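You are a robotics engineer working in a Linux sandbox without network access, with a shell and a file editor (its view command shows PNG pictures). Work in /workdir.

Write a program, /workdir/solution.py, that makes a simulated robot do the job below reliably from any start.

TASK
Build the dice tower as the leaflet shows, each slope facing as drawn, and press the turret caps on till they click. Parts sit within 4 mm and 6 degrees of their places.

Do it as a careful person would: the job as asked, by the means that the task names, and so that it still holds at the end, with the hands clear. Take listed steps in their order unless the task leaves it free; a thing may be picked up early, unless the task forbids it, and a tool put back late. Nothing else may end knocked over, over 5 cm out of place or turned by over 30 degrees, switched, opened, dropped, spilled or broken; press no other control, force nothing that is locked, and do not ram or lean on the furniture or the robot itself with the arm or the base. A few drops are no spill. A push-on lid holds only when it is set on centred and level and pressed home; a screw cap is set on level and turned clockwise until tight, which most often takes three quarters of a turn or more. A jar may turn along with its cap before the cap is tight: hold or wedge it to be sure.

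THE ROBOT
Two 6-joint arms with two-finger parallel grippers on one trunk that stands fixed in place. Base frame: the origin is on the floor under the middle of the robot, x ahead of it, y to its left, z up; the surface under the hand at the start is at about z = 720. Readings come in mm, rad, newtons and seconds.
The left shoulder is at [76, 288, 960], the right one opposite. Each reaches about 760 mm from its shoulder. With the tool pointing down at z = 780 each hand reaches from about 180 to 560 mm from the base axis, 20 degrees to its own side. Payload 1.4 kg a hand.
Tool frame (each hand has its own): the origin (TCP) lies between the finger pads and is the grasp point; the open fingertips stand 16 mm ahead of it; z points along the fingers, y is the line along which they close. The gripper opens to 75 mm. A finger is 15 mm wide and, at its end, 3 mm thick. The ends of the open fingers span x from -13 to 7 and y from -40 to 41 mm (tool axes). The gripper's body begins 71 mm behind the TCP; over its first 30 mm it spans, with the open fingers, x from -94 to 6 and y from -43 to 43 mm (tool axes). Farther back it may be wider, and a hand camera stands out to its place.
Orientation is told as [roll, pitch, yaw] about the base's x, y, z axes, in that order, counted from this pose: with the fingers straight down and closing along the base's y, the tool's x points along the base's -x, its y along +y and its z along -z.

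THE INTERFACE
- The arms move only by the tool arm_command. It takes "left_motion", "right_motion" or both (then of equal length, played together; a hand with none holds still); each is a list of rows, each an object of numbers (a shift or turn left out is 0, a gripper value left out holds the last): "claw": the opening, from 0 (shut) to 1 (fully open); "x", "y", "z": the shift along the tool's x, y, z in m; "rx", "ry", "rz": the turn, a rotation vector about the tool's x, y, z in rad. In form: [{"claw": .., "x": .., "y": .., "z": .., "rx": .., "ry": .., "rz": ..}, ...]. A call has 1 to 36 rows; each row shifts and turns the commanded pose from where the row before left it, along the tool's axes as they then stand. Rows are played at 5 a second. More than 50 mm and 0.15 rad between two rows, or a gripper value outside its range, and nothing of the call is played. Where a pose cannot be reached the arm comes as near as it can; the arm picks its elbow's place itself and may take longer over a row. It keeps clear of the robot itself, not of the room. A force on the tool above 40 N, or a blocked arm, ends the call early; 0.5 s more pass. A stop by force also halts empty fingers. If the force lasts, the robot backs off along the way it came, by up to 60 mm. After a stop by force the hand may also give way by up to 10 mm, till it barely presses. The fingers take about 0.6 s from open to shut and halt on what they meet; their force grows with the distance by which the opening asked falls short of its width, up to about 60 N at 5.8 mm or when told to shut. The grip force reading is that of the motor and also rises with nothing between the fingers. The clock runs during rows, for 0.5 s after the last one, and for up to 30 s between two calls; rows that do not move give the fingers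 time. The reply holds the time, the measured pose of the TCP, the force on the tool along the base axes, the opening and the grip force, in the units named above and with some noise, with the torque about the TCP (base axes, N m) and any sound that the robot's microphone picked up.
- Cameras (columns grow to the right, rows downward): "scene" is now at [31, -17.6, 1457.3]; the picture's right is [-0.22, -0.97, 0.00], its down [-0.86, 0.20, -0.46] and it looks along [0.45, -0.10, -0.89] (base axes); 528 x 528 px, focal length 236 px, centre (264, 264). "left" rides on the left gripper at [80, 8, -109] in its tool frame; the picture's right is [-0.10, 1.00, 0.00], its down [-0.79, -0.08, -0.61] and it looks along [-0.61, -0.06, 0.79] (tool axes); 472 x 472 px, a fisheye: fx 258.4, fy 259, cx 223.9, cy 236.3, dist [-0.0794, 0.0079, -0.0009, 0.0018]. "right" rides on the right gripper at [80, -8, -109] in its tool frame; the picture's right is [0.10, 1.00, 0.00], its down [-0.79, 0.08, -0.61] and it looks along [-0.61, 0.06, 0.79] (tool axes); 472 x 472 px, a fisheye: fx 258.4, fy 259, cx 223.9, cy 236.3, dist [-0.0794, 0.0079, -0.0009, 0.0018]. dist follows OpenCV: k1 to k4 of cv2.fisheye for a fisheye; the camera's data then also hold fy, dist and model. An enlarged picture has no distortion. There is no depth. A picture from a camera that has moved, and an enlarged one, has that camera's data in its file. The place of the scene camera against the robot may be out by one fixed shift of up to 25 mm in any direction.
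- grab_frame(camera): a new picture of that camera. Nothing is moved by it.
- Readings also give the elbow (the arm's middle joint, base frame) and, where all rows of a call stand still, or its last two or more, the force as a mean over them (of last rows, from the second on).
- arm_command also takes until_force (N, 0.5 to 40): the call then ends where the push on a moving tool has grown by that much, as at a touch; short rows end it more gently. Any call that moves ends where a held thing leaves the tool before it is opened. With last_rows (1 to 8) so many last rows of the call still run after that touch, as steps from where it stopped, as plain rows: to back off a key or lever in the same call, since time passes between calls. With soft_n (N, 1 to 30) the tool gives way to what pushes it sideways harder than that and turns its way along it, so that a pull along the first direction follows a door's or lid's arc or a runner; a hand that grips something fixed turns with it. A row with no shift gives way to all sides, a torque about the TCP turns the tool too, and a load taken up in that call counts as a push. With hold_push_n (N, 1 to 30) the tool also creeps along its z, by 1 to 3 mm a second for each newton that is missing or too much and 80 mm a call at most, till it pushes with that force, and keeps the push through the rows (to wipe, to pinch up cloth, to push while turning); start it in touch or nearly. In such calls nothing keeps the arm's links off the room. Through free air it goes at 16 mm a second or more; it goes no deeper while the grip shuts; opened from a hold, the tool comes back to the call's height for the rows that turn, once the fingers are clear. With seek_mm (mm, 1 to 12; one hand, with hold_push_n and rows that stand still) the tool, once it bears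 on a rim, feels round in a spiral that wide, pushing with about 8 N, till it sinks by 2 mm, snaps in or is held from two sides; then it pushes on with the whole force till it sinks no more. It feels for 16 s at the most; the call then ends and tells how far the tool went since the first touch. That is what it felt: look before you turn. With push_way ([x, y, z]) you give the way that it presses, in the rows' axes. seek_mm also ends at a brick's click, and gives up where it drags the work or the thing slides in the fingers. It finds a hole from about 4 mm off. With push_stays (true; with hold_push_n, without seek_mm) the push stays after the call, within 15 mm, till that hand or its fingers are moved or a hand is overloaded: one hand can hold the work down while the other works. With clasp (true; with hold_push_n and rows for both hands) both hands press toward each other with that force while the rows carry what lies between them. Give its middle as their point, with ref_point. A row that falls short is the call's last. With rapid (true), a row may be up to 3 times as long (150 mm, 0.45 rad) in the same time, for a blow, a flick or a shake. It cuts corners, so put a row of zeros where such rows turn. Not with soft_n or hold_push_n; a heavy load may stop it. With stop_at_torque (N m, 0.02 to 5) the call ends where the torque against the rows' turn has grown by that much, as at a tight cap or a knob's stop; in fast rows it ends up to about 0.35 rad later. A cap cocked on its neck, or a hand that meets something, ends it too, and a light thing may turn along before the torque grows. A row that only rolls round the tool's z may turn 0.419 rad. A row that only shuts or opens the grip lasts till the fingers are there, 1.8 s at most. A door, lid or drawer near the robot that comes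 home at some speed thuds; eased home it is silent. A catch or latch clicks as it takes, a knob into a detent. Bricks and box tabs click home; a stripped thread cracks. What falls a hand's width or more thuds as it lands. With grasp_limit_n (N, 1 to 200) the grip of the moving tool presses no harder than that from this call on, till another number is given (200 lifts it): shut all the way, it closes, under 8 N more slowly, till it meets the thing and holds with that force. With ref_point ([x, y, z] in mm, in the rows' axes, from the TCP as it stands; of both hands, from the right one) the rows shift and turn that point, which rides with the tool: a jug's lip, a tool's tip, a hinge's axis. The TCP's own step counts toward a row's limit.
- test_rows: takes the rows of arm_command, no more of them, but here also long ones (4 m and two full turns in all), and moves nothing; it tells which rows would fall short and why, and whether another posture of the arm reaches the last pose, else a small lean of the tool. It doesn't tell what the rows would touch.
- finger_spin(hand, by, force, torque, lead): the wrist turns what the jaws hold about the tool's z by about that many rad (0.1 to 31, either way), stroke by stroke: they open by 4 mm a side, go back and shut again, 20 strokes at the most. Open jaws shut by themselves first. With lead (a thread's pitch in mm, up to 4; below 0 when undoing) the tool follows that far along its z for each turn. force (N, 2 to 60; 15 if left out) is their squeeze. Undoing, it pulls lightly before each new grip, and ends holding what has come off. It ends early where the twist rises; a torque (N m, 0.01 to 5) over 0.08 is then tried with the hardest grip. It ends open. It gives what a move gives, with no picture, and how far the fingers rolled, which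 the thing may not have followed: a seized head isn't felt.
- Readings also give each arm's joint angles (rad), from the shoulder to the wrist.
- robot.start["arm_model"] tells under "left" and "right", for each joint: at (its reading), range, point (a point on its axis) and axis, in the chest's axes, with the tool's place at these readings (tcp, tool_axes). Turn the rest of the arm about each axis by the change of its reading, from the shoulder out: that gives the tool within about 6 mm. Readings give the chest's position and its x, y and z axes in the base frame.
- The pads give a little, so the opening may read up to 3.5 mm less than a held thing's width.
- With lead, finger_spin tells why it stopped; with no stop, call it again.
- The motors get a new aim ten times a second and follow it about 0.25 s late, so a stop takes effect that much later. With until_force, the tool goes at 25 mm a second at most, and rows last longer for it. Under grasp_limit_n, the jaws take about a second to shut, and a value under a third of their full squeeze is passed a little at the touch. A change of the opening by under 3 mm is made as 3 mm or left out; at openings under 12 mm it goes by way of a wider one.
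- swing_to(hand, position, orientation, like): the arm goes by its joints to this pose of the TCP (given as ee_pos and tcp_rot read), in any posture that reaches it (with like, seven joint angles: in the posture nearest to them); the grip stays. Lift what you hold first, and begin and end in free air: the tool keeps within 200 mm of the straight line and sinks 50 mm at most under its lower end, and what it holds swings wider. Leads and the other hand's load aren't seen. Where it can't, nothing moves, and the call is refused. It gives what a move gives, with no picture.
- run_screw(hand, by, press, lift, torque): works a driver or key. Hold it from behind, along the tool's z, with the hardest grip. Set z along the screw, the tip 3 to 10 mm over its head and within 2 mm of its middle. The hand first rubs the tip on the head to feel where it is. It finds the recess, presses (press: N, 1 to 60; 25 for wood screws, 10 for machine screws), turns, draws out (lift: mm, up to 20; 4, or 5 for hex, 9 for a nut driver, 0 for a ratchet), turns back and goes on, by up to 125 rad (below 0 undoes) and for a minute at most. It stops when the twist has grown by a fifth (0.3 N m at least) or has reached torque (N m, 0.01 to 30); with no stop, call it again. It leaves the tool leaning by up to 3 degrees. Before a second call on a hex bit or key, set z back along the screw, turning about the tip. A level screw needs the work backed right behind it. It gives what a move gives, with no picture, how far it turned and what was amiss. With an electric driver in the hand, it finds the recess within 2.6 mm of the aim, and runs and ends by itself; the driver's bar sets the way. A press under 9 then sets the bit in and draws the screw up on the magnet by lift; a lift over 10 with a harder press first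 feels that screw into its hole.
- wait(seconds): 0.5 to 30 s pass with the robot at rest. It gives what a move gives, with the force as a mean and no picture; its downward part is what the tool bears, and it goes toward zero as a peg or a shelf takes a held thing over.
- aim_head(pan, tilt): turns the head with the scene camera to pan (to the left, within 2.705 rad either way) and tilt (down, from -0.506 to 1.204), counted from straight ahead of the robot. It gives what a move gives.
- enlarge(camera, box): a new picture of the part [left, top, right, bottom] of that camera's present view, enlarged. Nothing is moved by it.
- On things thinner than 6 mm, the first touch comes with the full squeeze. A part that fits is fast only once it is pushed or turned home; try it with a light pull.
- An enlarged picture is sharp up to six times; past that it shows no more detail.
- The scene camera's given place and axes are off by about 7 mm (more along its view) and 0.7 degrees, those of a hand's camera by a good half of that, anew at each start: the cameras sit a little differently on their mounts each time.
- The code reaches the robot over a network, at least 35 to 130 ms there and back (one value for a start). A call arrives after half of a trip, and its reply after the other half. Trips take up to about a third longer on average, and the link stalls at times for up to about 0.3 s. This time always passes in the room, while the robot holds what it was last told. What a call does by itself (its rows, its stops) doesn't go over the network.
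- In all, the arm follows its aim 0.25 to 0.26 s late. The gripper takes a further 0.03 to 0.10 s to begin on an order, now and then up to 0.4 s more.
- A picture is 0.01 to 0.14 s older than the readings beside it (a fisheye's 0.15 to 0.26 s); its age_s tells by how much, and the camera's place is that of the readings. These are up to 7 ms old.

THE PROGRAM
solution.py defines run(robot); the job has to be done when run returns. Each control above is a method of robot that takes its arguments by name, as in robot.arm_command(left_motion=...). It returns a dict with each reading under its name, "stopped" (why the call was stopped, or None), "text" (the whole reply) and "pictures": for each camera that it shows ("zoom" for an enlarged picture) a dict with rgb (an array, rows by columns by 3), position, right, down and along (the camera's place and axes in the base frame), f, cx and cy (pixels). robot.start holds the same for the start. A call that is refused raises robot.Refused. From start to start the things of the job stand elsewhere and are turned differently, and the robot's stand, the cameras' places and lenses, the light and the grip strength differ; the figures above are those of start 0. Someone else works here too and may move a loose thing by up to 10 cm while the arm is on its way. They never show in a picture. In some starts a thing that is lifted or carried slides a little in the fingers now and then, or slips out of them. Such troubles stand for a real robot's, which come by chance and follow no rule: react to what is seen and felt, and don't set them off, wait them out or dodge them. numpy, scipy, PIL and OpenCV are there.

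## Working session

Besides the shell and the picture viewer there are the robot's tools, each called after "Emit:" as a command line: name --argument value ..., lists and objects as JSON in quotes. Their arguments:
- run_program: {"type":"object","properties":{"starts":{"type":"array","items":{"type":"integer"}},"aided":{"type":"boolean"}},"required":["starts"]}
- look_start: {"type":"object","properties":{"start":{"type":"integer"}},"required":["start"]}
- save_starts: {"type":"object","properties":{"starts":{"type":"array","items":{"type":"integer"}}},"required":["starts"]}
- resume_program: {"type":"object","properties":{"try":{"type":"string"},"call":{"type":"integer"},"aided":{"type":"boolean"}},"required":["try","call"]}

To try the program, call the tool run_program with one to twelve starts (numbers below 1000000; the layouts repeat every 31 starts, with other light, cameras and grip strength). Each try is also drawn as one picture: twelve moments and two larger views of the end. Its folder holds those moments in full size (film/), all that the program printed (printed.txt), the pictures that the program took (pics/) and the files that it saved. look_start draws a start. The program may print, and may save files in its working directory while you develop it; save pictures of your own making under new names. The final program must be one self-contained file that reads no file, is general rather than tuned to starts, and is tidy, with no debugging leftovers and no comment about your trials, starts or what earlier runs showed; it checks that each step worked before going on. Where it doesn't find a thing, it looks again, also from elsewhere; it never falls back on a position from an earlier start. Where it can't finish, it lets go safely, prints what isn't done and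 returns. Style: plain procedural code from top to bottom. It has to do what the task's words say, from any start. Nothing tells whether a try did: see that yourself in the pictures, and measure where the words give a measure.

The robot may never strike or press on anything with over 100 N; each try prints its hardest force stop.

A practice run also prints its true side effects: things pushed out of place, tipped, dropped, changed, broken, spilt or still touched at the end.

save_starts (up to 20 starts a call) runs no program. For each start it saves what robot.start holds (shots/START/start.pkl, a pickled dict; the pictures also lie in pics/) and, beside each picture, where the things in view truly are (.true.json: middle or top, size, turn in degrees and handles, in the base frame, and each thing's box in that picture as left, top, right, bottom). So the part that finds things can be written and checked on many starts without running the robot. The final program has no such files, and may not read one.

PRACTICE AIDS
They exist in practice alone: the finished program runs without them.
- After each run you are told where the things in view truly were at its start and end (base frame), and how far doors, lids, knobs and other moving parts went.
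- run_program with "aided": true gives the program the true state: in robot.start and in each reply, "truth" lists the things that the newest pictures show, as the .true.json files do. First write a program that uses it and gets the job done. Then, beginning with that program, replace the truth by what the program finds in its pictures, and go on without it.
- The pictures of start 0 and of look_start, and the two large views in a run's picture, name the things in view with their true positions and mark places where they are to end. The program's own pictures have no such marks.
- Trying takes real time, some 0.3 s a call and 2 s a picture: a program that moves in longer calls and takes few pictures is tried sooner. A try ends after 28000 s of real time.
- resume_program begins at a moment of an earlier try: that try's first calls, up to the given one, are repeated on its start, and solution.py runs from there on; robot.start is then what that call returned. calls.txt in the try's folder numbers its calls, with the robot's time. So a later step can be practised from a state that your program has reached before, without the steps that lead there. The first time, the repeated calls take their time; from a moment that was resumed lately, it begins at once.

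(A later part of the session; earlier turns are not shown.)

View /workdir/v/a.png

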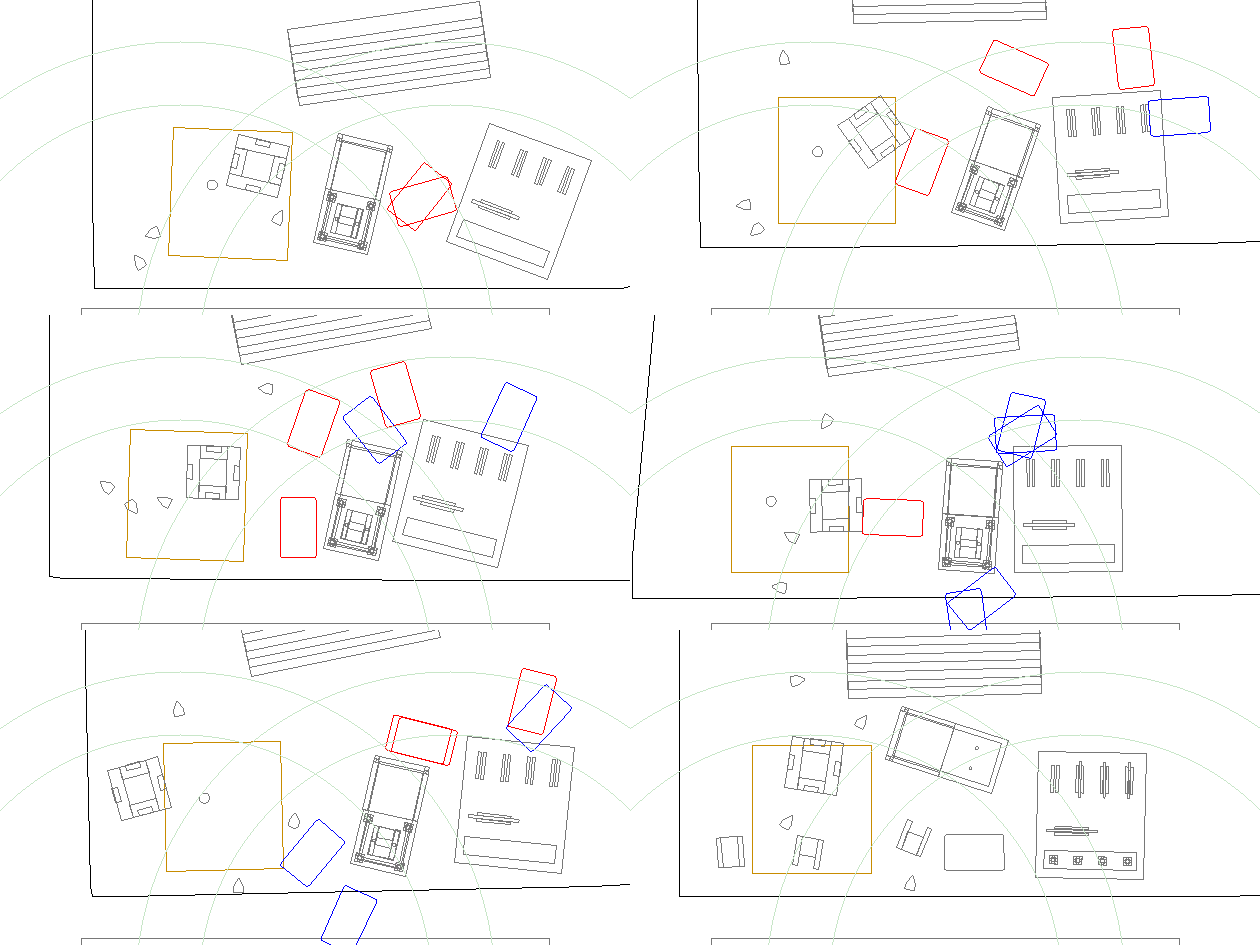

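```bash
cd /workdir; wc -l src/*; cat src/0_head.py src/1_parts.py
```

```text
   101 src/0_head.py
   226 src/1_parts.py
   212 src/2_vision.py
   313 src/3_find.py
   234 src/4_arm.py
   151 src/5_room.py
   122 src/6_look.py
   235 src/7_plan.py
   222 src/8_track.py
   540 src/9_job.py
  2356 total
"""Builds the dice tower of the leaflet.

Every part is found by fitting its edge model to the pictures. The base is set down where both
arms reach it well. Each part is then taken, lined up over its place under the eyes of both hand
cameras, lowered and checked. Lengths are in mm, angles in rad, and poses are 4 x 4 matrices.
"""
from contextlib import suppress
from itertools import product

import cv2
import numpy as np
from scipy.optimize import least_squares
from scipy.spatial import ConvexHull
from scipy.spatial.transform import Rotation

TABLE = 720.0
BOARD = 8.0
X, Y, Z = 0, 1, 2
UP = np.array([0.0, 0.0, 1.0])
SIGNS = (-1, 1)


class Record:
    """A plain set of named values."""

    def __init__(self, **values):
        self.__dict__.update(values)


class Trouble(Exception):
    """A step did not work as it should."""


class Replan(Exception):
    """A part lies otherwise than the plan assumed."""


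world = Record()


# ---------------------------------------------------------------- poses

def shift(x=0.0, y=0.0, z=0.0):
    T = np.eye(4)
    T[:3, 3] = x, y, z
    return T


def turn(axis, angle):
    """A turn about one axis; an array of angles gives an array of poses."""
    T = np.tile(np.eye(4), np.shape(angle) + (1, 1))
    i, j = (axis + 1) % 3, (axis + 2) % 3
    T[..., i, i] = T[..., j, j] = np.cos(angle)
    T[..., j, i] = np.sin(angle)
    T[..., i, j] = -np.sin(angle)
    return T


def inverse(T):
    out = T.copy()
    out[..., :3, :3] = np.swapaxes(T[..., :3, :3], -1, -2)
    out[..., :3, 3] = -np.einsum("...ij,...j->...i", out[..., :3, :3], T[..., :3, 3])
    return out


def moved(T, points):
    points = np.asarray(points, float)
    if points.ndim == 1:
        return T[..., :3, :3] @ points + T[..., :3, 3]
    return points @ np.swapaxes(T[..., :3, :3], -1, -2) + T[..., None, :3, 3]


def lifted(pose, height):
    return shift(0, 0, height) @ pose


def from_step(step):
    """The pose of six numbers: a shift and a rotation vector."""
    T = shift(*step[:3])
    T[:3, :3] = Rotation.from_rotvec(step[3:]).as_matrix()
    return T


def to_step(T):
    return np.r_[T[:3, 3], Rotation.from_matrix(T[:3, :3]).as_rotvec()]


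def length(v):
    return np.linalg.norm(v, axis=-1)


def unit(v):
    return v / (length(v)[..., None] + 1e-12)


def heading(T):
    return np.arctan2(T[1, 0], T[0, 0])


def spins(count, axis=Z):
    return turn(axis, np.arange(count) * 2 * np.pi / count)


# ---------------------------------------------------------------- models of the parts

def solid(points, paint=None):
    """A convex piece: its planes, its edges with the normals on both sides, and spots on its faces."""
    points = np.array(points, float)
    hull = ConvexHull(points)
    normals = hull.equations[:, :3]
    lines = [(points[corners[k - 1]], points[corners[k - 2]], normals[i], normals[j])
             for i, (corners, beside) in enumerate(zip(hull.simplices, hull.neighbors))
             for k, j in enumerate(beside) if j > i and normals[i] @ normals[j] < 0.9999]
    planes = hull.equations[np.unique(hull.equations.round(4) + 0.0, axis=0, return_index=True)[1]]
    corners = points[hull.simplices]
    areas = length(np.cross(corners[:, 1] - corners[:, 0], corners[:, 2] - corners[:, 0]))
    dice = np.random.default_rng(0)
    faces = dice.choice(len(areas), min(int(hull.area / 16) + 1, 12000), p=areas / areas.sum())
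    spots = np.einsum("ni,nij->nj", dice.dirichlet((1, 1, 1), len(faces)), corners[faces])
    return Record(planes=planes, points=points, lines=lines, spots=spots, normals=normals[faces], paint=paint,
                  volume=hull.volume)


def block(xs, ys, zs, paint=None):
    return solid(list(product(xs, ys, zs)), paint)


def prism(profile, ys, paint):
    return solid([(x, y, z) for x, z in profile for y in ys], paint)


def rod(x, y, profile, paint=None):
    return solid([(x + r * np.cos(a), y + r * np.sin(a), z)
                  for r, z in profile for a in np.arange(24) * np.pi / 12], paint)


def outline(points, side=1):
    """The rim of a hole or patch in a level face that looks up (side 1) or down (-1)."""
    points = np.array(points, float)
    return Record(planes=None, lines=[(a, b, side * UP, side * UP) for a, b in zip(points, np.roll(points, -1, 0))])


def square(x, y, z, half, side=1):
    return outline([(x + a * half, y + b * half, z) for a, b in ((-1, -1), (1, -1), (1, 1), (-1, 1))], side)


def circle(x, y, z, radius, side=1):
    return outline([(x + radius * np.cos(a), y + radius * np.sin(a), z) for a in np.arange(16) * np.pi / 8], side)


def inside(solids, points):
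    hit = np.zeros(len(points), bool)
    for piece in solids:
        hit |= (points @ piece.planes[:, :3].T + piece.planes[:, 3]).max(1) < 0
    return hit


def model(pieces, spacing=2.0):
    """Joins pieces: points along the edges that show, spots on the outer faces, and boxes to keep clear of."""
    solids = [piece for piece in pieces if piece.planes is not None]
    rows = []
    for piece in pieces:
        for a, b, left, right in piece.lines:
            count = max(1, round(length(b - a) / spacing))
            rows += [np.r_[a + (b - a) * (k + 0.5) / count, unit(b - a), left, right] for k in range(count)]
    edges, along, left, right = np.split(np.array(rows), 4, axis=1)
    bend = (left * right).sum(1)
    filled = sum(inside(solids, edges + 0.1 * (i * left + j * right)) for i, j in ((1, 1), (1, -1), (-1, 1)))
    keep = (bend > 0.9999) | (filled % 2 == 0) | (bend > 0.3) & ~inside(solids, edges + 0.1 * (left + right))
    spots = np.vstack([piece.spots for piece in solids])
    normals = np.vstack([piece.normals for piece in solids])
    paints = np.concatenate([[piece.paint] * len(piece.spots) for piece in solids])
    outer = np.random.default_rng(0).permutation(np.flatnonzero(~inside(solids, spots + 0.1 * normals)))
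    corners, volumes = np.vstack([piece.points for piece in solids]), [piece.volume for piece in solids]
    return Record(solids=solids, edges=edges[keep], along=along[keep], left=left[keep], right=right[keep],
                  smooth=((bend > 0.8) & (bend < 0.9999))[keep],
                  spots=spots[outer], normals=normals[outer], paints=paints[outer],
                  corners=corners, middle=(corners.min(0) + corners.max(0)) / 2,
                  radius=length(np.ptp(corners, axis=0)) / 2, volume=sum(volumes),
                  balance=np.average([piece.points.mean(0) for piece in solids], 0, volumes),
                  boxes=np.array([(piece.points.min(0), piece.points.max(0)) for piece in solids]))


def base_pieces():
    pieces = [block((-62, 62), (-62, 62), (3, 23), "brown"), block((62, 170), (-52, 52), (3, 9), "felt"),
              block((170, 186), (-52, 52), (3, 8), "brown"), block((-50, 174), (-50, 50), (0, 3), "brown")]
    pieces[-1].lines = []
    for s in SIGNS:
        pieces += [block((62, 170.5), (s * 52, s * 62), (3, 30), "brown"),
                   block((170.5, 177.5), (s * 57, s * 62), (3, 30), "brown"),
                   block((177.5, 186), (s * 52, s * 62), (3, 30), "brown"),
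                   rod(0, s * 23.5, [(3, 23), (3, 143), (1.5, 145)], "dowel"),
                   square(45, s * 45, 23, 9.3), square(-45, s * 45, 23, 9.3)]
    return pieces


def slope_model(paint, profile):
    pieces = [prism(profile, (-18, 18), "pale")]
    for s in SIGNS:
        pieces += [block((-33, 33), (s * 18, s * 29), (0, 44), paint),
                   circle(0, s * 23.5, 44, 3.65), circle(0, s * 23.5, 0, 3.65, -1)]
    return model(pieces)


def post_model():
    pieces = [block((-9, 9), (-9, 9), (0, 14), "wood"), block((-4.5, 4.5), (-4.5, 4.5), (14, 150), "wood"),
              rod(0, 0, [(4, 150), (4, 168.5), (2.3, 171)], "wood")]
    for a, b in product(SIGNS, SIGNS):
        pieces.append(solid([(a * x, b * y, z) for z, *sides in ((14, 2.55, 9), (147, 2.55, 9), (150, 3.55, 8.3))
                             for x in sides for y in sides], "wood"))
    return model(pieces)


def plate_model(paint, half, thick, height, cut=(3, 6), notch=(0, 0), printed=()):
    """An upright plate with cut corners, and perhaps a notch in its lower edge or lines printed at some heights."""
    side = [(half - cut[0], 0), (half, cut[1]), (half, height - cut[1]), (half - cut[0], height)]
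    ys = (-thick / 2, thick / 2)
    if not notch[0]:
        lines = [np.array([(-16, y, z), (16, y, z), (0, np.sign(y), 0), (0, np.sign(y), 0)]) for y in ys for z in printed]
        return model([prism([(s * x, z) for s in SIGNS for x, z in side], ys, paint), Record(planes=None, lines=lines)])
    legs = [prism([(s * x, z) for x, z in side + [(notch[0], height), (notch[0], 0)]], ys, paint) for s in SIGNS]
    return model(legs + [block((-notch[0], notch[0]), ys, (notch[1], height), paint)])


def crown_model():
    pieces = [square(a * 45, b * 45, z, 4.8, side) for a, b in product(SIGNS, SIGNS) for z, side in ((10, 1), (0, -1))]
    for s in SIGNS:
        pieces += [block((-58, 58), (s * 30, s * 58), (0, 10), "grey"), block((s * 30, s * 58), (-30, 30), (0, 10), "grey"),
                   block((-16, 16), (s * 46, s * 58), (10, 26), "grey"), block((s * 46, s * 58), (-16, 16), (10, 26), "grey")]
    return model(pieces)


CAP_PROFILE = [(11, 0), (11, 13), (1.4, 30.3), (0.9, 30.6)]


def cap_model():
    return model([rod(0, 0, CAP_PROFILE, "blue"), circle(0, 0, 0, 4.1, -1)], 1.5)


def rack_model(stock):
    pieces = [block((-40, 240), (-120, 120), (0, BOARD), "board"), block((-20, 20), (-102.5, 102.5), (BOARD, 22), "board")]
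    for s in SIGNS:
        pieces += [block((150, 210), (y + s * 2.7, y + s * 8.7), (BOARD, 20), "board") for y in SLOTS]
        pieces += [block((65 + s * 3.7, 65 + s * 9.7), (5, 80), (BOARD, 17), "board")]
    return model(pieces + [solid(moved(pose, piece.points), piece.paint)
                           for kind, pose in stock for piece in KINDS[kind].model.solids], 5.0)


def finger_model(side):
    """In the tool's frame, with the fingers shut. Only the edges of its tapered end are looked for."""
    sections = [(16, -5.3, 0, 2.8), (4, -16.6, 0, 5), (-8, -27.4, 0.7, 7), (-22, -39.8, 1.5, 12.1),
                (-38, -55.3, 2.7, 19.4), (-52, -72, 3.5, 26), (-71, -94, 3.5, 24)]
    rings = [[(x, side * y, z) for x in (back, 5.6) for y in (inner, outer)] for z, back, inner, outer in sections]
    pieces = [solid(a + b) for a, b in zip(rings, rings[1:])]
    for piece in pieces[4:]:
        piece.lines = []
    return model(pieces)


def hand_model():
    return model([block((-94, 6), (-45, 45), (-101, -71)), block((-78, -10), (-34, 34), (-200, -101)),
                  block((-10, 82), (-16, 16), (-150, -125)), block((82, 108), (-24, 24), (-142, -111))], 50)


def kind_of(shape, paint=None, folds=1, rests=(), lookalikes=(), rise=55, berth=0):
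    """folds: how many turns about its z look the same; rests: how it may lie other than upright; lookalikes: turns
    about its middle that leave its outline much the same; rise: how far the hand has to go up to be clear of it;
    berth: the further room that an arm has to leave around it."""
    about = shift(*shape.middle)
    return Record(model=shape, paint=paint, folds=folds, rests=[np.eye(4), *rests], rise=rise, berth=berth,
                  lookalikes=[about @ flip @ inverse(about) for flip in lookalikes])


UPRIGHT, OVER, BACKWARD, FLAT, PRONE = np.eye(4), turn(X, np.pi), turn(Z, np.pi), turn(X, np.pi / 2), turn(Y, np.pi / 2)
SIDEWAYS = [FLAT, inverse(FLAT), PRONE, inverse(PRONE)]
TUMBLED, FLIPS = [OVER, *SIDEWAYS], [BACKWARD, OVER, BACKWARD @ OVER]
KINDS = dict(
    base=kind_of(model(base_pieces(), 3.0), "brown"),
    ramp=kind_of(slope_model("green", [(-33, 0), (-33, 36), (33, 1), (33, 0)]), "green", 1, TUMBLED, FLIPS),
    chute=kind_of(slope_model("orange", [(-33, 43.5), (8, 20), (5.5, 15.7), (-33, 37.8)]), "orange", 1, TUMBLED, FLIPS),
    post=kind_of(post_model(), "wood", 4, [PRONE], [OVER], 85),
    wall=kind_of(plate_model("brick", 40, 4, 133, printed=(6, 17)), "brick", 2, [FLAT]),
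    window=kind_of(plate_model("glass", 40, 4, 133), "glass", 2, [FLAT]),
    gate=kind_of(plate_model("red", 40, 4, 133, notch=(23, 40)), "red", 2, [FLAT], [OVER]),
    crown=kind_of(crown_model(), "grey", 4, [OVER]),
    cap=kind_of(cap_model(), "blue", 12, [PRONE, turn(Y, 2.08)]),
    fence=kind_of(plate_model("yellow", 56.5, 6, 34, (2.5, 3)), "yellow", 2, [FLAT]))

PANELS = ("wall", "window", "gate")
PLATES = (*PANELS, "fence")
SLOTS = (82.5, 27.5, -27.5, -82.5)
STOCK = ([("post", shift(0, y, BOARD)) for y in SLOTS] + [("wall", shift(180, y, BOARD)) for y in SLOTS]
         + [("fence", shift(65, 42.5, BOARD) @ turn(Z, np.pi / 2))])
KINDS.update(rack=kind_of(rack_model([]), "board"), full_rack=kind_of(rack_model(STOCK), "board"),
             leaflet=kind_of(model([block((19 * k, 170), (-215, 215), (33 * k, 33 * k + 33)) for k in range(8)], 50)),
             mast=kind_of(model([block((-60, 70), (-50, 50), (0, 800))], 50), berth=25),
             trunk=kind_of(model([block((-100, 165), (-520, 520), (65, 160))], 100), berth=10),
             clutter=kind_of(model([block((180, 900), (-700, 700), (0, 160))], 200)),
             hand=kind_of(hand_model(), berth=25),
             finger_a=kind_of(finger_model(-1), berth=25), finger_b=kind_of(finger_model(1), berth=25),
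             wrist=kind_of(model([block((-126, 11), (-44, 44), (-86, 44))], 50), berth=20),
             limb=kind_of(model([block((-45, 45), (-45, 45), (-30, 280))], 50), berth=25))


def step_of(kind, seat, entries, span, within, guides=(), aside=(0, 0), lean=1.0, weights=(1, 1, 0.25, 25, 25), tip=0.0):
    """seat: the part's pose on the base; entries: the heights over it at which it meets what guides it; span: half
    the width of that fit; within: how exactly it has to meet; guides: the corners whose posts it fits on or between;
    weights: how much an error counts along the part's axes and about its level ones; tip: the slant at which it
    enters, one end first."""
    return Record(kind=kind, seat=seat, entries=entries, within=within, guides=guides, aside=aside, lean=lean, tip=tip,
                  weights=np.array([*weights, max(span, 4)]))


# The leaflet's steps. The base's x runs from the tower to the tray, and an unturned slope falls along it.
CORNERS = ((45, 45), (-45, 45), (45, -45), (-45, -45))
CROSSWISE = turn(Z, np.pi / 2)
STEPS = [step_of("ramp", shift(0, 0, 23), [122], 24, 0.7),
         step_of("chute", shift(0, 0, 67) @ BACKWARD, [78], 24, 0.7),
         step_of("chute", shift(0, 0, 111), [34], 24, 0.7),
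         *[step_of("post", shift(x, y, 8), [15], 12, 0.35, aside=(x / 2, y / 2)) for x, y in CORNERS],
         step_of("wall", shift(0, 45, 23), [156, 135], 40, 0.6, CORNERS[:2]),
         step_of("wall", shift(-45, 0, 23) @ CROSSWISE, [156, 135], 40, 0.6, CORNERS[1::2]),
         step_of("window", shift(0, -45, 23), [156, 135], 40, 0.6, CORNERS[2:]),
         step_of("gate", shift(45, 0, 23) @ CROSSWISE, [156, 135], 40, 0.6, CORNERS[::2]),
         step_of("crown", shift(0, 0, 158), [21], 55, 0.75, CORNERS),
         *[step_of("cap", shift(x, y, 168), [11], 0, 0.55, [(x, y)], lean=0.42) for x, y in CORNERS],
         step_of("fence", shift(174, 0, 8) @ CROSSWISE, [22], 55, 0.5, weights=(0.3, 1, 0.2, 10, 12), tip=0.025)]
```

```bash
cd /workdir; cat src/7_plan.py
```

```text
# ---------------------------------------------------------------- planning grasps

PAD = 8.0
ACROSS = {X: turn(Z, np.pi / 2), Y: np.eye(4), Z: turn(X, np.pi / 2)}


def hold(point, width, cost, across=ACROSS[Y], pad=PAD, tilts=range(0, 360, 10)):
    """A point of a part that may lie between the pads, pad ahead of the TCP, with the tool tilted by these degrees."""
    poses = shift(*point) @ across @ turn(Y, np.radians(tilts))[:, None] @ spins(2) @ shift(0, 0, -pad)
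    return [Record(pose=pose, width=width, cost=cost) for pose in poses.reshape(-1, 4, 4)]


def cap_hold(askew):
    """Holds on a cap with the closing line turned by an angle from right across it toward its axis."""
    profile = np.array([(0, s * radius, z) for s in SIGNS for radius, z in CAP_PROFILE])
    along = profile @ turn(X, askew)[:3, 1]
    return hold(profile[[along.argmin(), along.argmax()]].mean(0), np.ptp(along), 7, turn(X, askew), 10.5)


SLOPE_HOLDS = ([hold((x, 0, 26), 58, abs(x) / 60) for x in (-20, -10, 0, 10, 20)]
               + [hold((0, y, 28), 66, 3, ACROSS[X]) for y in (-23.5, 23.5)]
               + [hold((0, y, 22), 44, 3, ACROSS[Z]) for y in (-21, 21)])
PANEL_HOLDS = ([hold((x, 0, z), 4, abs(x) / 50 + (z - 118) / 20) for x in (-20, 0, 20) for z in (118, 123, 127)]
               + [hold((x, 0, z), 4, 4) for x in (-29, 29) for z in (13, 120)])
HOLDS = dict(
    base=[hold((x, y, 20), 10, abs(x - 75) / 40) for x in (80, 110, 150) for y in (-57, 57)],
    ramp=SLOPE_HOLDS, chute=SLOPE_HOLDS, wall=PANEL_HOLDS, window=PANEL_HOLDS, gate=PANEL_HOLDS,
    post=([hold((0, 0, z), 18, (z - 120) / 40) for z in (120, 130, 138)]
          + [hold((2, 0, z), 18, 3 + abs(125 - z) / 30, pad=11) for z in (20, 60, 95, 125, 141)]),
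    crown=[hold((0, 52, z), 12, (z - 19) / 6) for z in (20, 22)],
    cap=([hold((0, 0, z), 22, (z - 8.5) / 6, pad=10.5, tilts=range(37, 330, 5)) for z in (8.5, 10.5)]
         + [hold((0, 0, 15.2), 30.5, 5, ACROSS[Z], 10.5, range(0, 30, 5))]
         + [cap_hold(askew) for askew in (0.25, 0.49, 0.9, 1.2)]),
    fence=([hold((x, 0, 24), 6, abs(x) / 50) for x in (-20, 0, 20)] + [hold((x, 0, 17), 6, 3) for x in (-44, 44)]
           + [hold((x, y, 17), 34, 3, ACROSS[Z], 16, range(45, 360, 90)) for x in (-30, 30) for y in (-2, 2)]))
# How a part may be set down on its way, to be taken anew.
STAGES = dict(base=[UPRIGHT], ramp=[UPRIGHT, *SIDEWAYS], chute=[UPRIGHT, *SIDEWAYS], post=[PRONE], crown=[UPRIGHT],
              cap=KINDS["cap"].rests, **dict.fromkeys(PLATES, [UPRIGHT, OVER, PRONE, inverse(PRONE)]))


def grasps_of(kind):
    """The grasps in which the hand keeps clear of the part: the tool's pose in the part's frame, a width and a cost."""
    grasps = []
    for grasp in sum(HOLDS[kind], []):
        balls = hand_balls(grasp.width + 2)
        room = box_distances(moved(grasp.pose, balls[:, :3]), np.eye(4), KINDS[kind].model.boxes) - balls[:, 3]
        if kind == "cap" or room.min() > 0.5:
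            grasps.append(grasp)
    return grasps


def place_at(pose, rise, aside=(0, 0), lean=1.25, cost=0.0, step=None):
    """Where a part may lie. It comes down from rise above it, which it may reach from aside; lean limits the tool;
    keeper is the arm that has to stay with the part there, lest it topple."""
    return Record(pose=pose, rise=rise, aside=aside, lean=lean, cost=cost, step=step, keeper=None)


def seat_place(step, base_pose):
    rise = max(step.entries[0] + 25, KINDS[step.kind].rise)
    return place_at(base_pose @ step.seat, rise, base_pose[:2, :2] @ step.aside, step.lean, step=step)


def openings(width):
    """A narrow and a wide opening of the fingers for a thing of this width."""
    return min(max(width + 8, 13), OPEN), min(width + 20, OPEN)


def drawn(tool, distance):
    """A pose of the tool drawn up as steeply as it can go without moving along its closing line."""
    return shift(*distance * unit(UP - tool[:3, 1] * tool[2, 1])) @ tool


def tool_poses(kind, place, grasps):
    """The tool's poses at a place, for each turn of the part that looks the same and each grasp."""
    return (place.pose @ spins(KINDS[kind].folds))[:, None] @ np.array([grasp.pose for grasp in grasps])


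def grasp_costs(arm, kind, place, grasps):
    """How awkward each of those poses is for the arm; infinite where it cannot take them."""
    tools = tool_poses(kind, place, grasps)
    lean, askew = np.arccos(-tools[..., 2, 2].clip(-1, 1)), np.abs(tools[..., 2, 1])
    lowest = (tools[..., 2, :] @ HAND_OUTLINE.T).min(-1) - askew * [grasp.width / 2 + 7 for grasp in grasps]
    fit_for = (lean < place.lean) & (askew < (0.85 if kind != "cap" else 0.2)) & (lowest > ground(moved(tools, (0, 0, PAD))))
    if place.keeper:
        top = moved(place.pose, KINDS[kind].model.corners)[:, 2].max()
        fit_for &= (arm is place.keeper) & (tools[..., :3, 1] @ place.pose[:3, 1] > 0) & (tools[..., 2, 3] > top - 25)
    costs, extra = np.full(lean.shape, np.inf), 0
    for above in (shift(), shift(*place.aside, place.rise)):
        joints = joints_for(arm, above @ tools[fit_for])
        spare, (elbow, sideways) = leeway(arm, joints), joints[:, [2, 4]].T
        strained = 3 * np.exp(-spare / 0.09) + 3 * np.exp(-(elbow / 0.7) ** 3) + 0.15 * sideways ** 2
        extra = extra + np.where(spare > 0.03, strained, np.inf)
    costs[fit_for] = extra + (1.5 * (lean / place.lean) ** 2 + 6 * askew + [grasp.cost for grasp in grasps])[fit_for]
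    return costs


def room_at(arm, kind, held_at, tool, rise, gap, things):
    """The least room that the open hand has in a grasp and on the way up from it. It may brush a board's edge."""
    heights = np.r_[0, 7, np.arange(15, rise, 15), rise]
    joints = joints_for(arm, np.array([drawn(tool, height) for height in heights]))
    itself = [new_thing(kind, tool @ inverse(held_at))] if kind != "cap" else []
    fingers, heel = moved(tool, hand_balls(gap)[:2 * len(FINGER_POINTS), :3]), moved(tool, HEEL)
    if leeway(arm, joints).min() < 0 or (fingers[:, 2] < ground(fingers, 4) - 3).any():
        return -1.0
    if (heel[:, 2] < ground(heel, -8)).any() or clearance(arm, joints[:6], gap + 3, itself).min() < 0.8:
        return -1.0
    room = clearance(arm, joints, gap, things, floor=False).min()
    return min(room, 1.25) if (fingers[:, 2] < ground(fingers, -2)).any() else room


def odd_grasp(kind):
    """One of the usual grasps, a little turned, shifted and shallower."""
    dice, pad = world.dice, shift(0, 0, 10)
    grasp = world.grasps[kind][dice.integers(len(world.grasps[kind]))]
    change = turn(Y, dice.uniform(-0.09, 0.09)) @ shift(dice.uniform(-3, 3), 0, dice.uniform(-3.5, 0))
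    return Record(pose=grasp.pose @ pad @ change @ inverse(pad), width=grasp.width, cost=grasp.cost)


def rim_grasp(kind):
    """A grasp anywhere on the rim of a plate. It may come at a slant to the faces, which then turn flat to the pads."""
    dice, shape = world.dice, KINDS[kind].model
    side = shift(*shape.middle) @ turn(Y, dice.integers(4) * np.pi / 2) @ turn(Z, dice.integers(2) * np.pi)
    half, thick, back = moved(inverse(side), shape.corners).max(0)
    depth, slant, tilt = dice.uniform((7, -0.7, -0.9), (22, 0.7, 0.9))
    rim, skew = side @ shift(dice.uniform(-1, 1) * (half - 8), 0, -back), (depth + 3) * np.tan(slant)
    pose = rim @ turn(X, slant) @ shift(0, skew / 2, depth) @ turn(Y, tilt) @ shift(0, 0, -16)
    cost = 40 / depth + 10 * abs(slant) if inside(shape.solids, moved(rim, [(-5, 0, 5), (5, 0, 5)])).all() else np.inf
    return Record(pose=pose, width=2 * thick / np.cos(slant) + abs(skew), cost=cost)


def within_reach(part, chance_grasp, most):
    """Of many grasps picked by chance, some that an arm can take where the part lies."""
    grasps = [chance_grasp(part.kind) for _ in range(12000)]
    costs = [grasp_costs(arm, part.kind, place_at(part.pose, part.rise), grasps) for arm in world.arms]
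    return [grasp for grasp, cost in zip(grasps, np.min(costs, (0, 1))) if np.isfinite(cost)][:most]


def holder_of(part):
    return next((arm for arm in world.arms if arm.held is part), None)


def plan_hop(part, goals, stages, grasps):
    """The first hop of the easiest way to bring a part to one of the goals, perhaps by way of other places.

    Gives the arm, the grasp's width, the place to go to, and the tool's poses at both ends of each hop; or None.
    """
    holder = holder_of(part)
    grasps = grasps + ([Record(pose=inverse(holder.grip), width=holder.gap, cost=0.0)] if holder else [])
    places = [place_at(part.pose, part.rise), *goals, *stages]
    things = [thing for thing in world.things if thing is not part]
    costs = np.array([[grasp_costs(arm, part.kind, place, grasps) for arm in world.arms] for place in places], np.float32)
    checked = np.zeros(costs.shape, bool)
    for a, tool in part.failures:
        alike = np.einsum("...ij,ij", tool_poses(part.kind, places[0], grasps)[..., :3, :3], tool[:3, :3]) > 2.85
        costs[0, a] += 1 + 2.5 * alike
    costs += world.dice.uniform(0, min(len(part.failures), 3) * 0.6, len(grasps))
    if holder:
        costs[0], checked[0] = np.inf, True
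        costs[0, world.arms.index(holder), 0, -1] = 0
    easiest, tolls = costs.min(2), np.array([place.cost for place in places])
    for _ in range(1500):
        onward = [np.where([place in goals for place in places], tolls, np.inf)]
        carried = []
        for _ in range(4):
            carried.append((easiest + onward[-1][:, None, None]).min(0))
            onward.append((easiest + carried[-1]).min((1, 2)) + tolls + 6)
        hops = int(np.argmin([costs_left[0] for costs_left in onward]))
        if not np.isfinite(onward[hops][0]):
            break
        visits, here = [], 0
        for left in range(hops - 1, -1, -1):
            a, g = np.unravel_index((easiest[here] + carried[left]).argmin(), easiest[here].shape)
            there = (easiest[:, a, g] + onward[left]).argmin()
            visits += [(p, a, costs[p, a, :, g].argmin(), g) for p in (here, there)]
            here = there
        tools = [tool_poses(part.kind, places[p], [grasps[g]])[s, 0] for p, _, s, g in visits]
        doubtful = [(visit, tool) for visit, tool in zip(visits, tools) if not checked[visit]]
        if not doubtful:
            return Record(arm=world.arms[visits[0][1]], width=grasps[visits[0][3]].width, place=places[visits[1][0]], tools=tools)
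        for (p, a, s, g), tool in doubtful:
            room = room_at(world.arms[a], part.kind, grasps[g].pose, tool, places[p].rise, grasps[g].width + 5, things)
            costs[p, a, s, g] += np.inf if room < 1.2 else 2.5 / (room - 0.7) + max(10 - room, 0) / 10 - 0.8
            checked[p, a, s, g], easiest[p, a, g] = True, costs[p, a, :, g].min()
    return None


def footprint(kind, poses):
    shape = KINDS[kind].model
    return moved(poses, np.vstack([shape.edges[::len(shape.edges) // 60 + 1], shape.spots[:40]])) * (1, 1, 0)


def set_on_table(kind, poses):
    """Those of the poses at which a part rests level on the table or on a board, raised to that height."""
    rim = footprint(kind, poses)
    levels = np.array([ground(rim + (x, y, 0)) for x, y in product((-9, 9), (-9, 9))])
    poses = poses.copy()
    poses[:, 2, 3] += levels.max((0, 2))
    return poses[(np.ptp(levels, axis=(0, 2)) == 0) & (depth_inside(world.table, rim).min(1) > 25)]


def free_places(part, count, rest=UPRIGHT):
    """Places where a part can rest, away from all else and from the building site."""
    dice, tries = world.dice, 1500
    poses = turn(Z, dice.uniform(-np.pi, np.pi, tries)) @ resting(part.kind, rest)
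    poses[:, :2, 3] += dice.uniform((220, -450), (600, 520), (tries, 2))
    poses = set_on_table(part.kind, poses)
    rim = footprint(part.kind, poses) + (TABLE + 14) * UP
    room = distances(rim, [thing for thing in world.things if thing is not part], 100).min(1)
    if part.kind != "base":
        room = np.minimum(room, distances(rim, [new_thing("base", world.site)], 160).min(1) - 50)
    return [place_at(poses[k], KINDS[part.kind].rise, cost=40 / room[k]) for k in np.flatnonzero(room > 16)[:count]]


def stages_for(part):
    """Places to set a part down on its way. A slope or post that stands upright is kept so."""
    keep_upright = part.racked or part.kind in ("ramp", "chute", "post") and part.pose[2, 2] > 0.9 and not holder_of(part)
    places = [place for rest in STAGES[part.kind] if rest is UPRIGHT or not keep_upright for place in free_places(part, 50, rest)]
    if part.kind in PANELS:
        for place in places:
            place.keeper = world.arms[int(place.pose[1, 3] < world.dice.uniform(-150, 350))]
    return places


def plan_for(part, goals):
    """The next hop for a part. A fallen plate may just be picked up somehow, with no place to go to as yet."""
    usual = world.grasps[part.kind]
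    fallen = part.kind in PLATES and not holder_of(part) and part.pose[2, 2] < 0.95
    grasps = within_reach(part, rim_grasp, 1200) if fallen else []
    plan = grasps and plan_hop(part, [place_at(part.pose, part.rise)], [], grasps)
    if plan:
        plan.place = None
    return (plan or plan_hop(part, goals, stages_for(part), usual)
            or plan_hop(part, goals, stages_for(part), usual + within_reach(part, odd_grasp, 500)))
```

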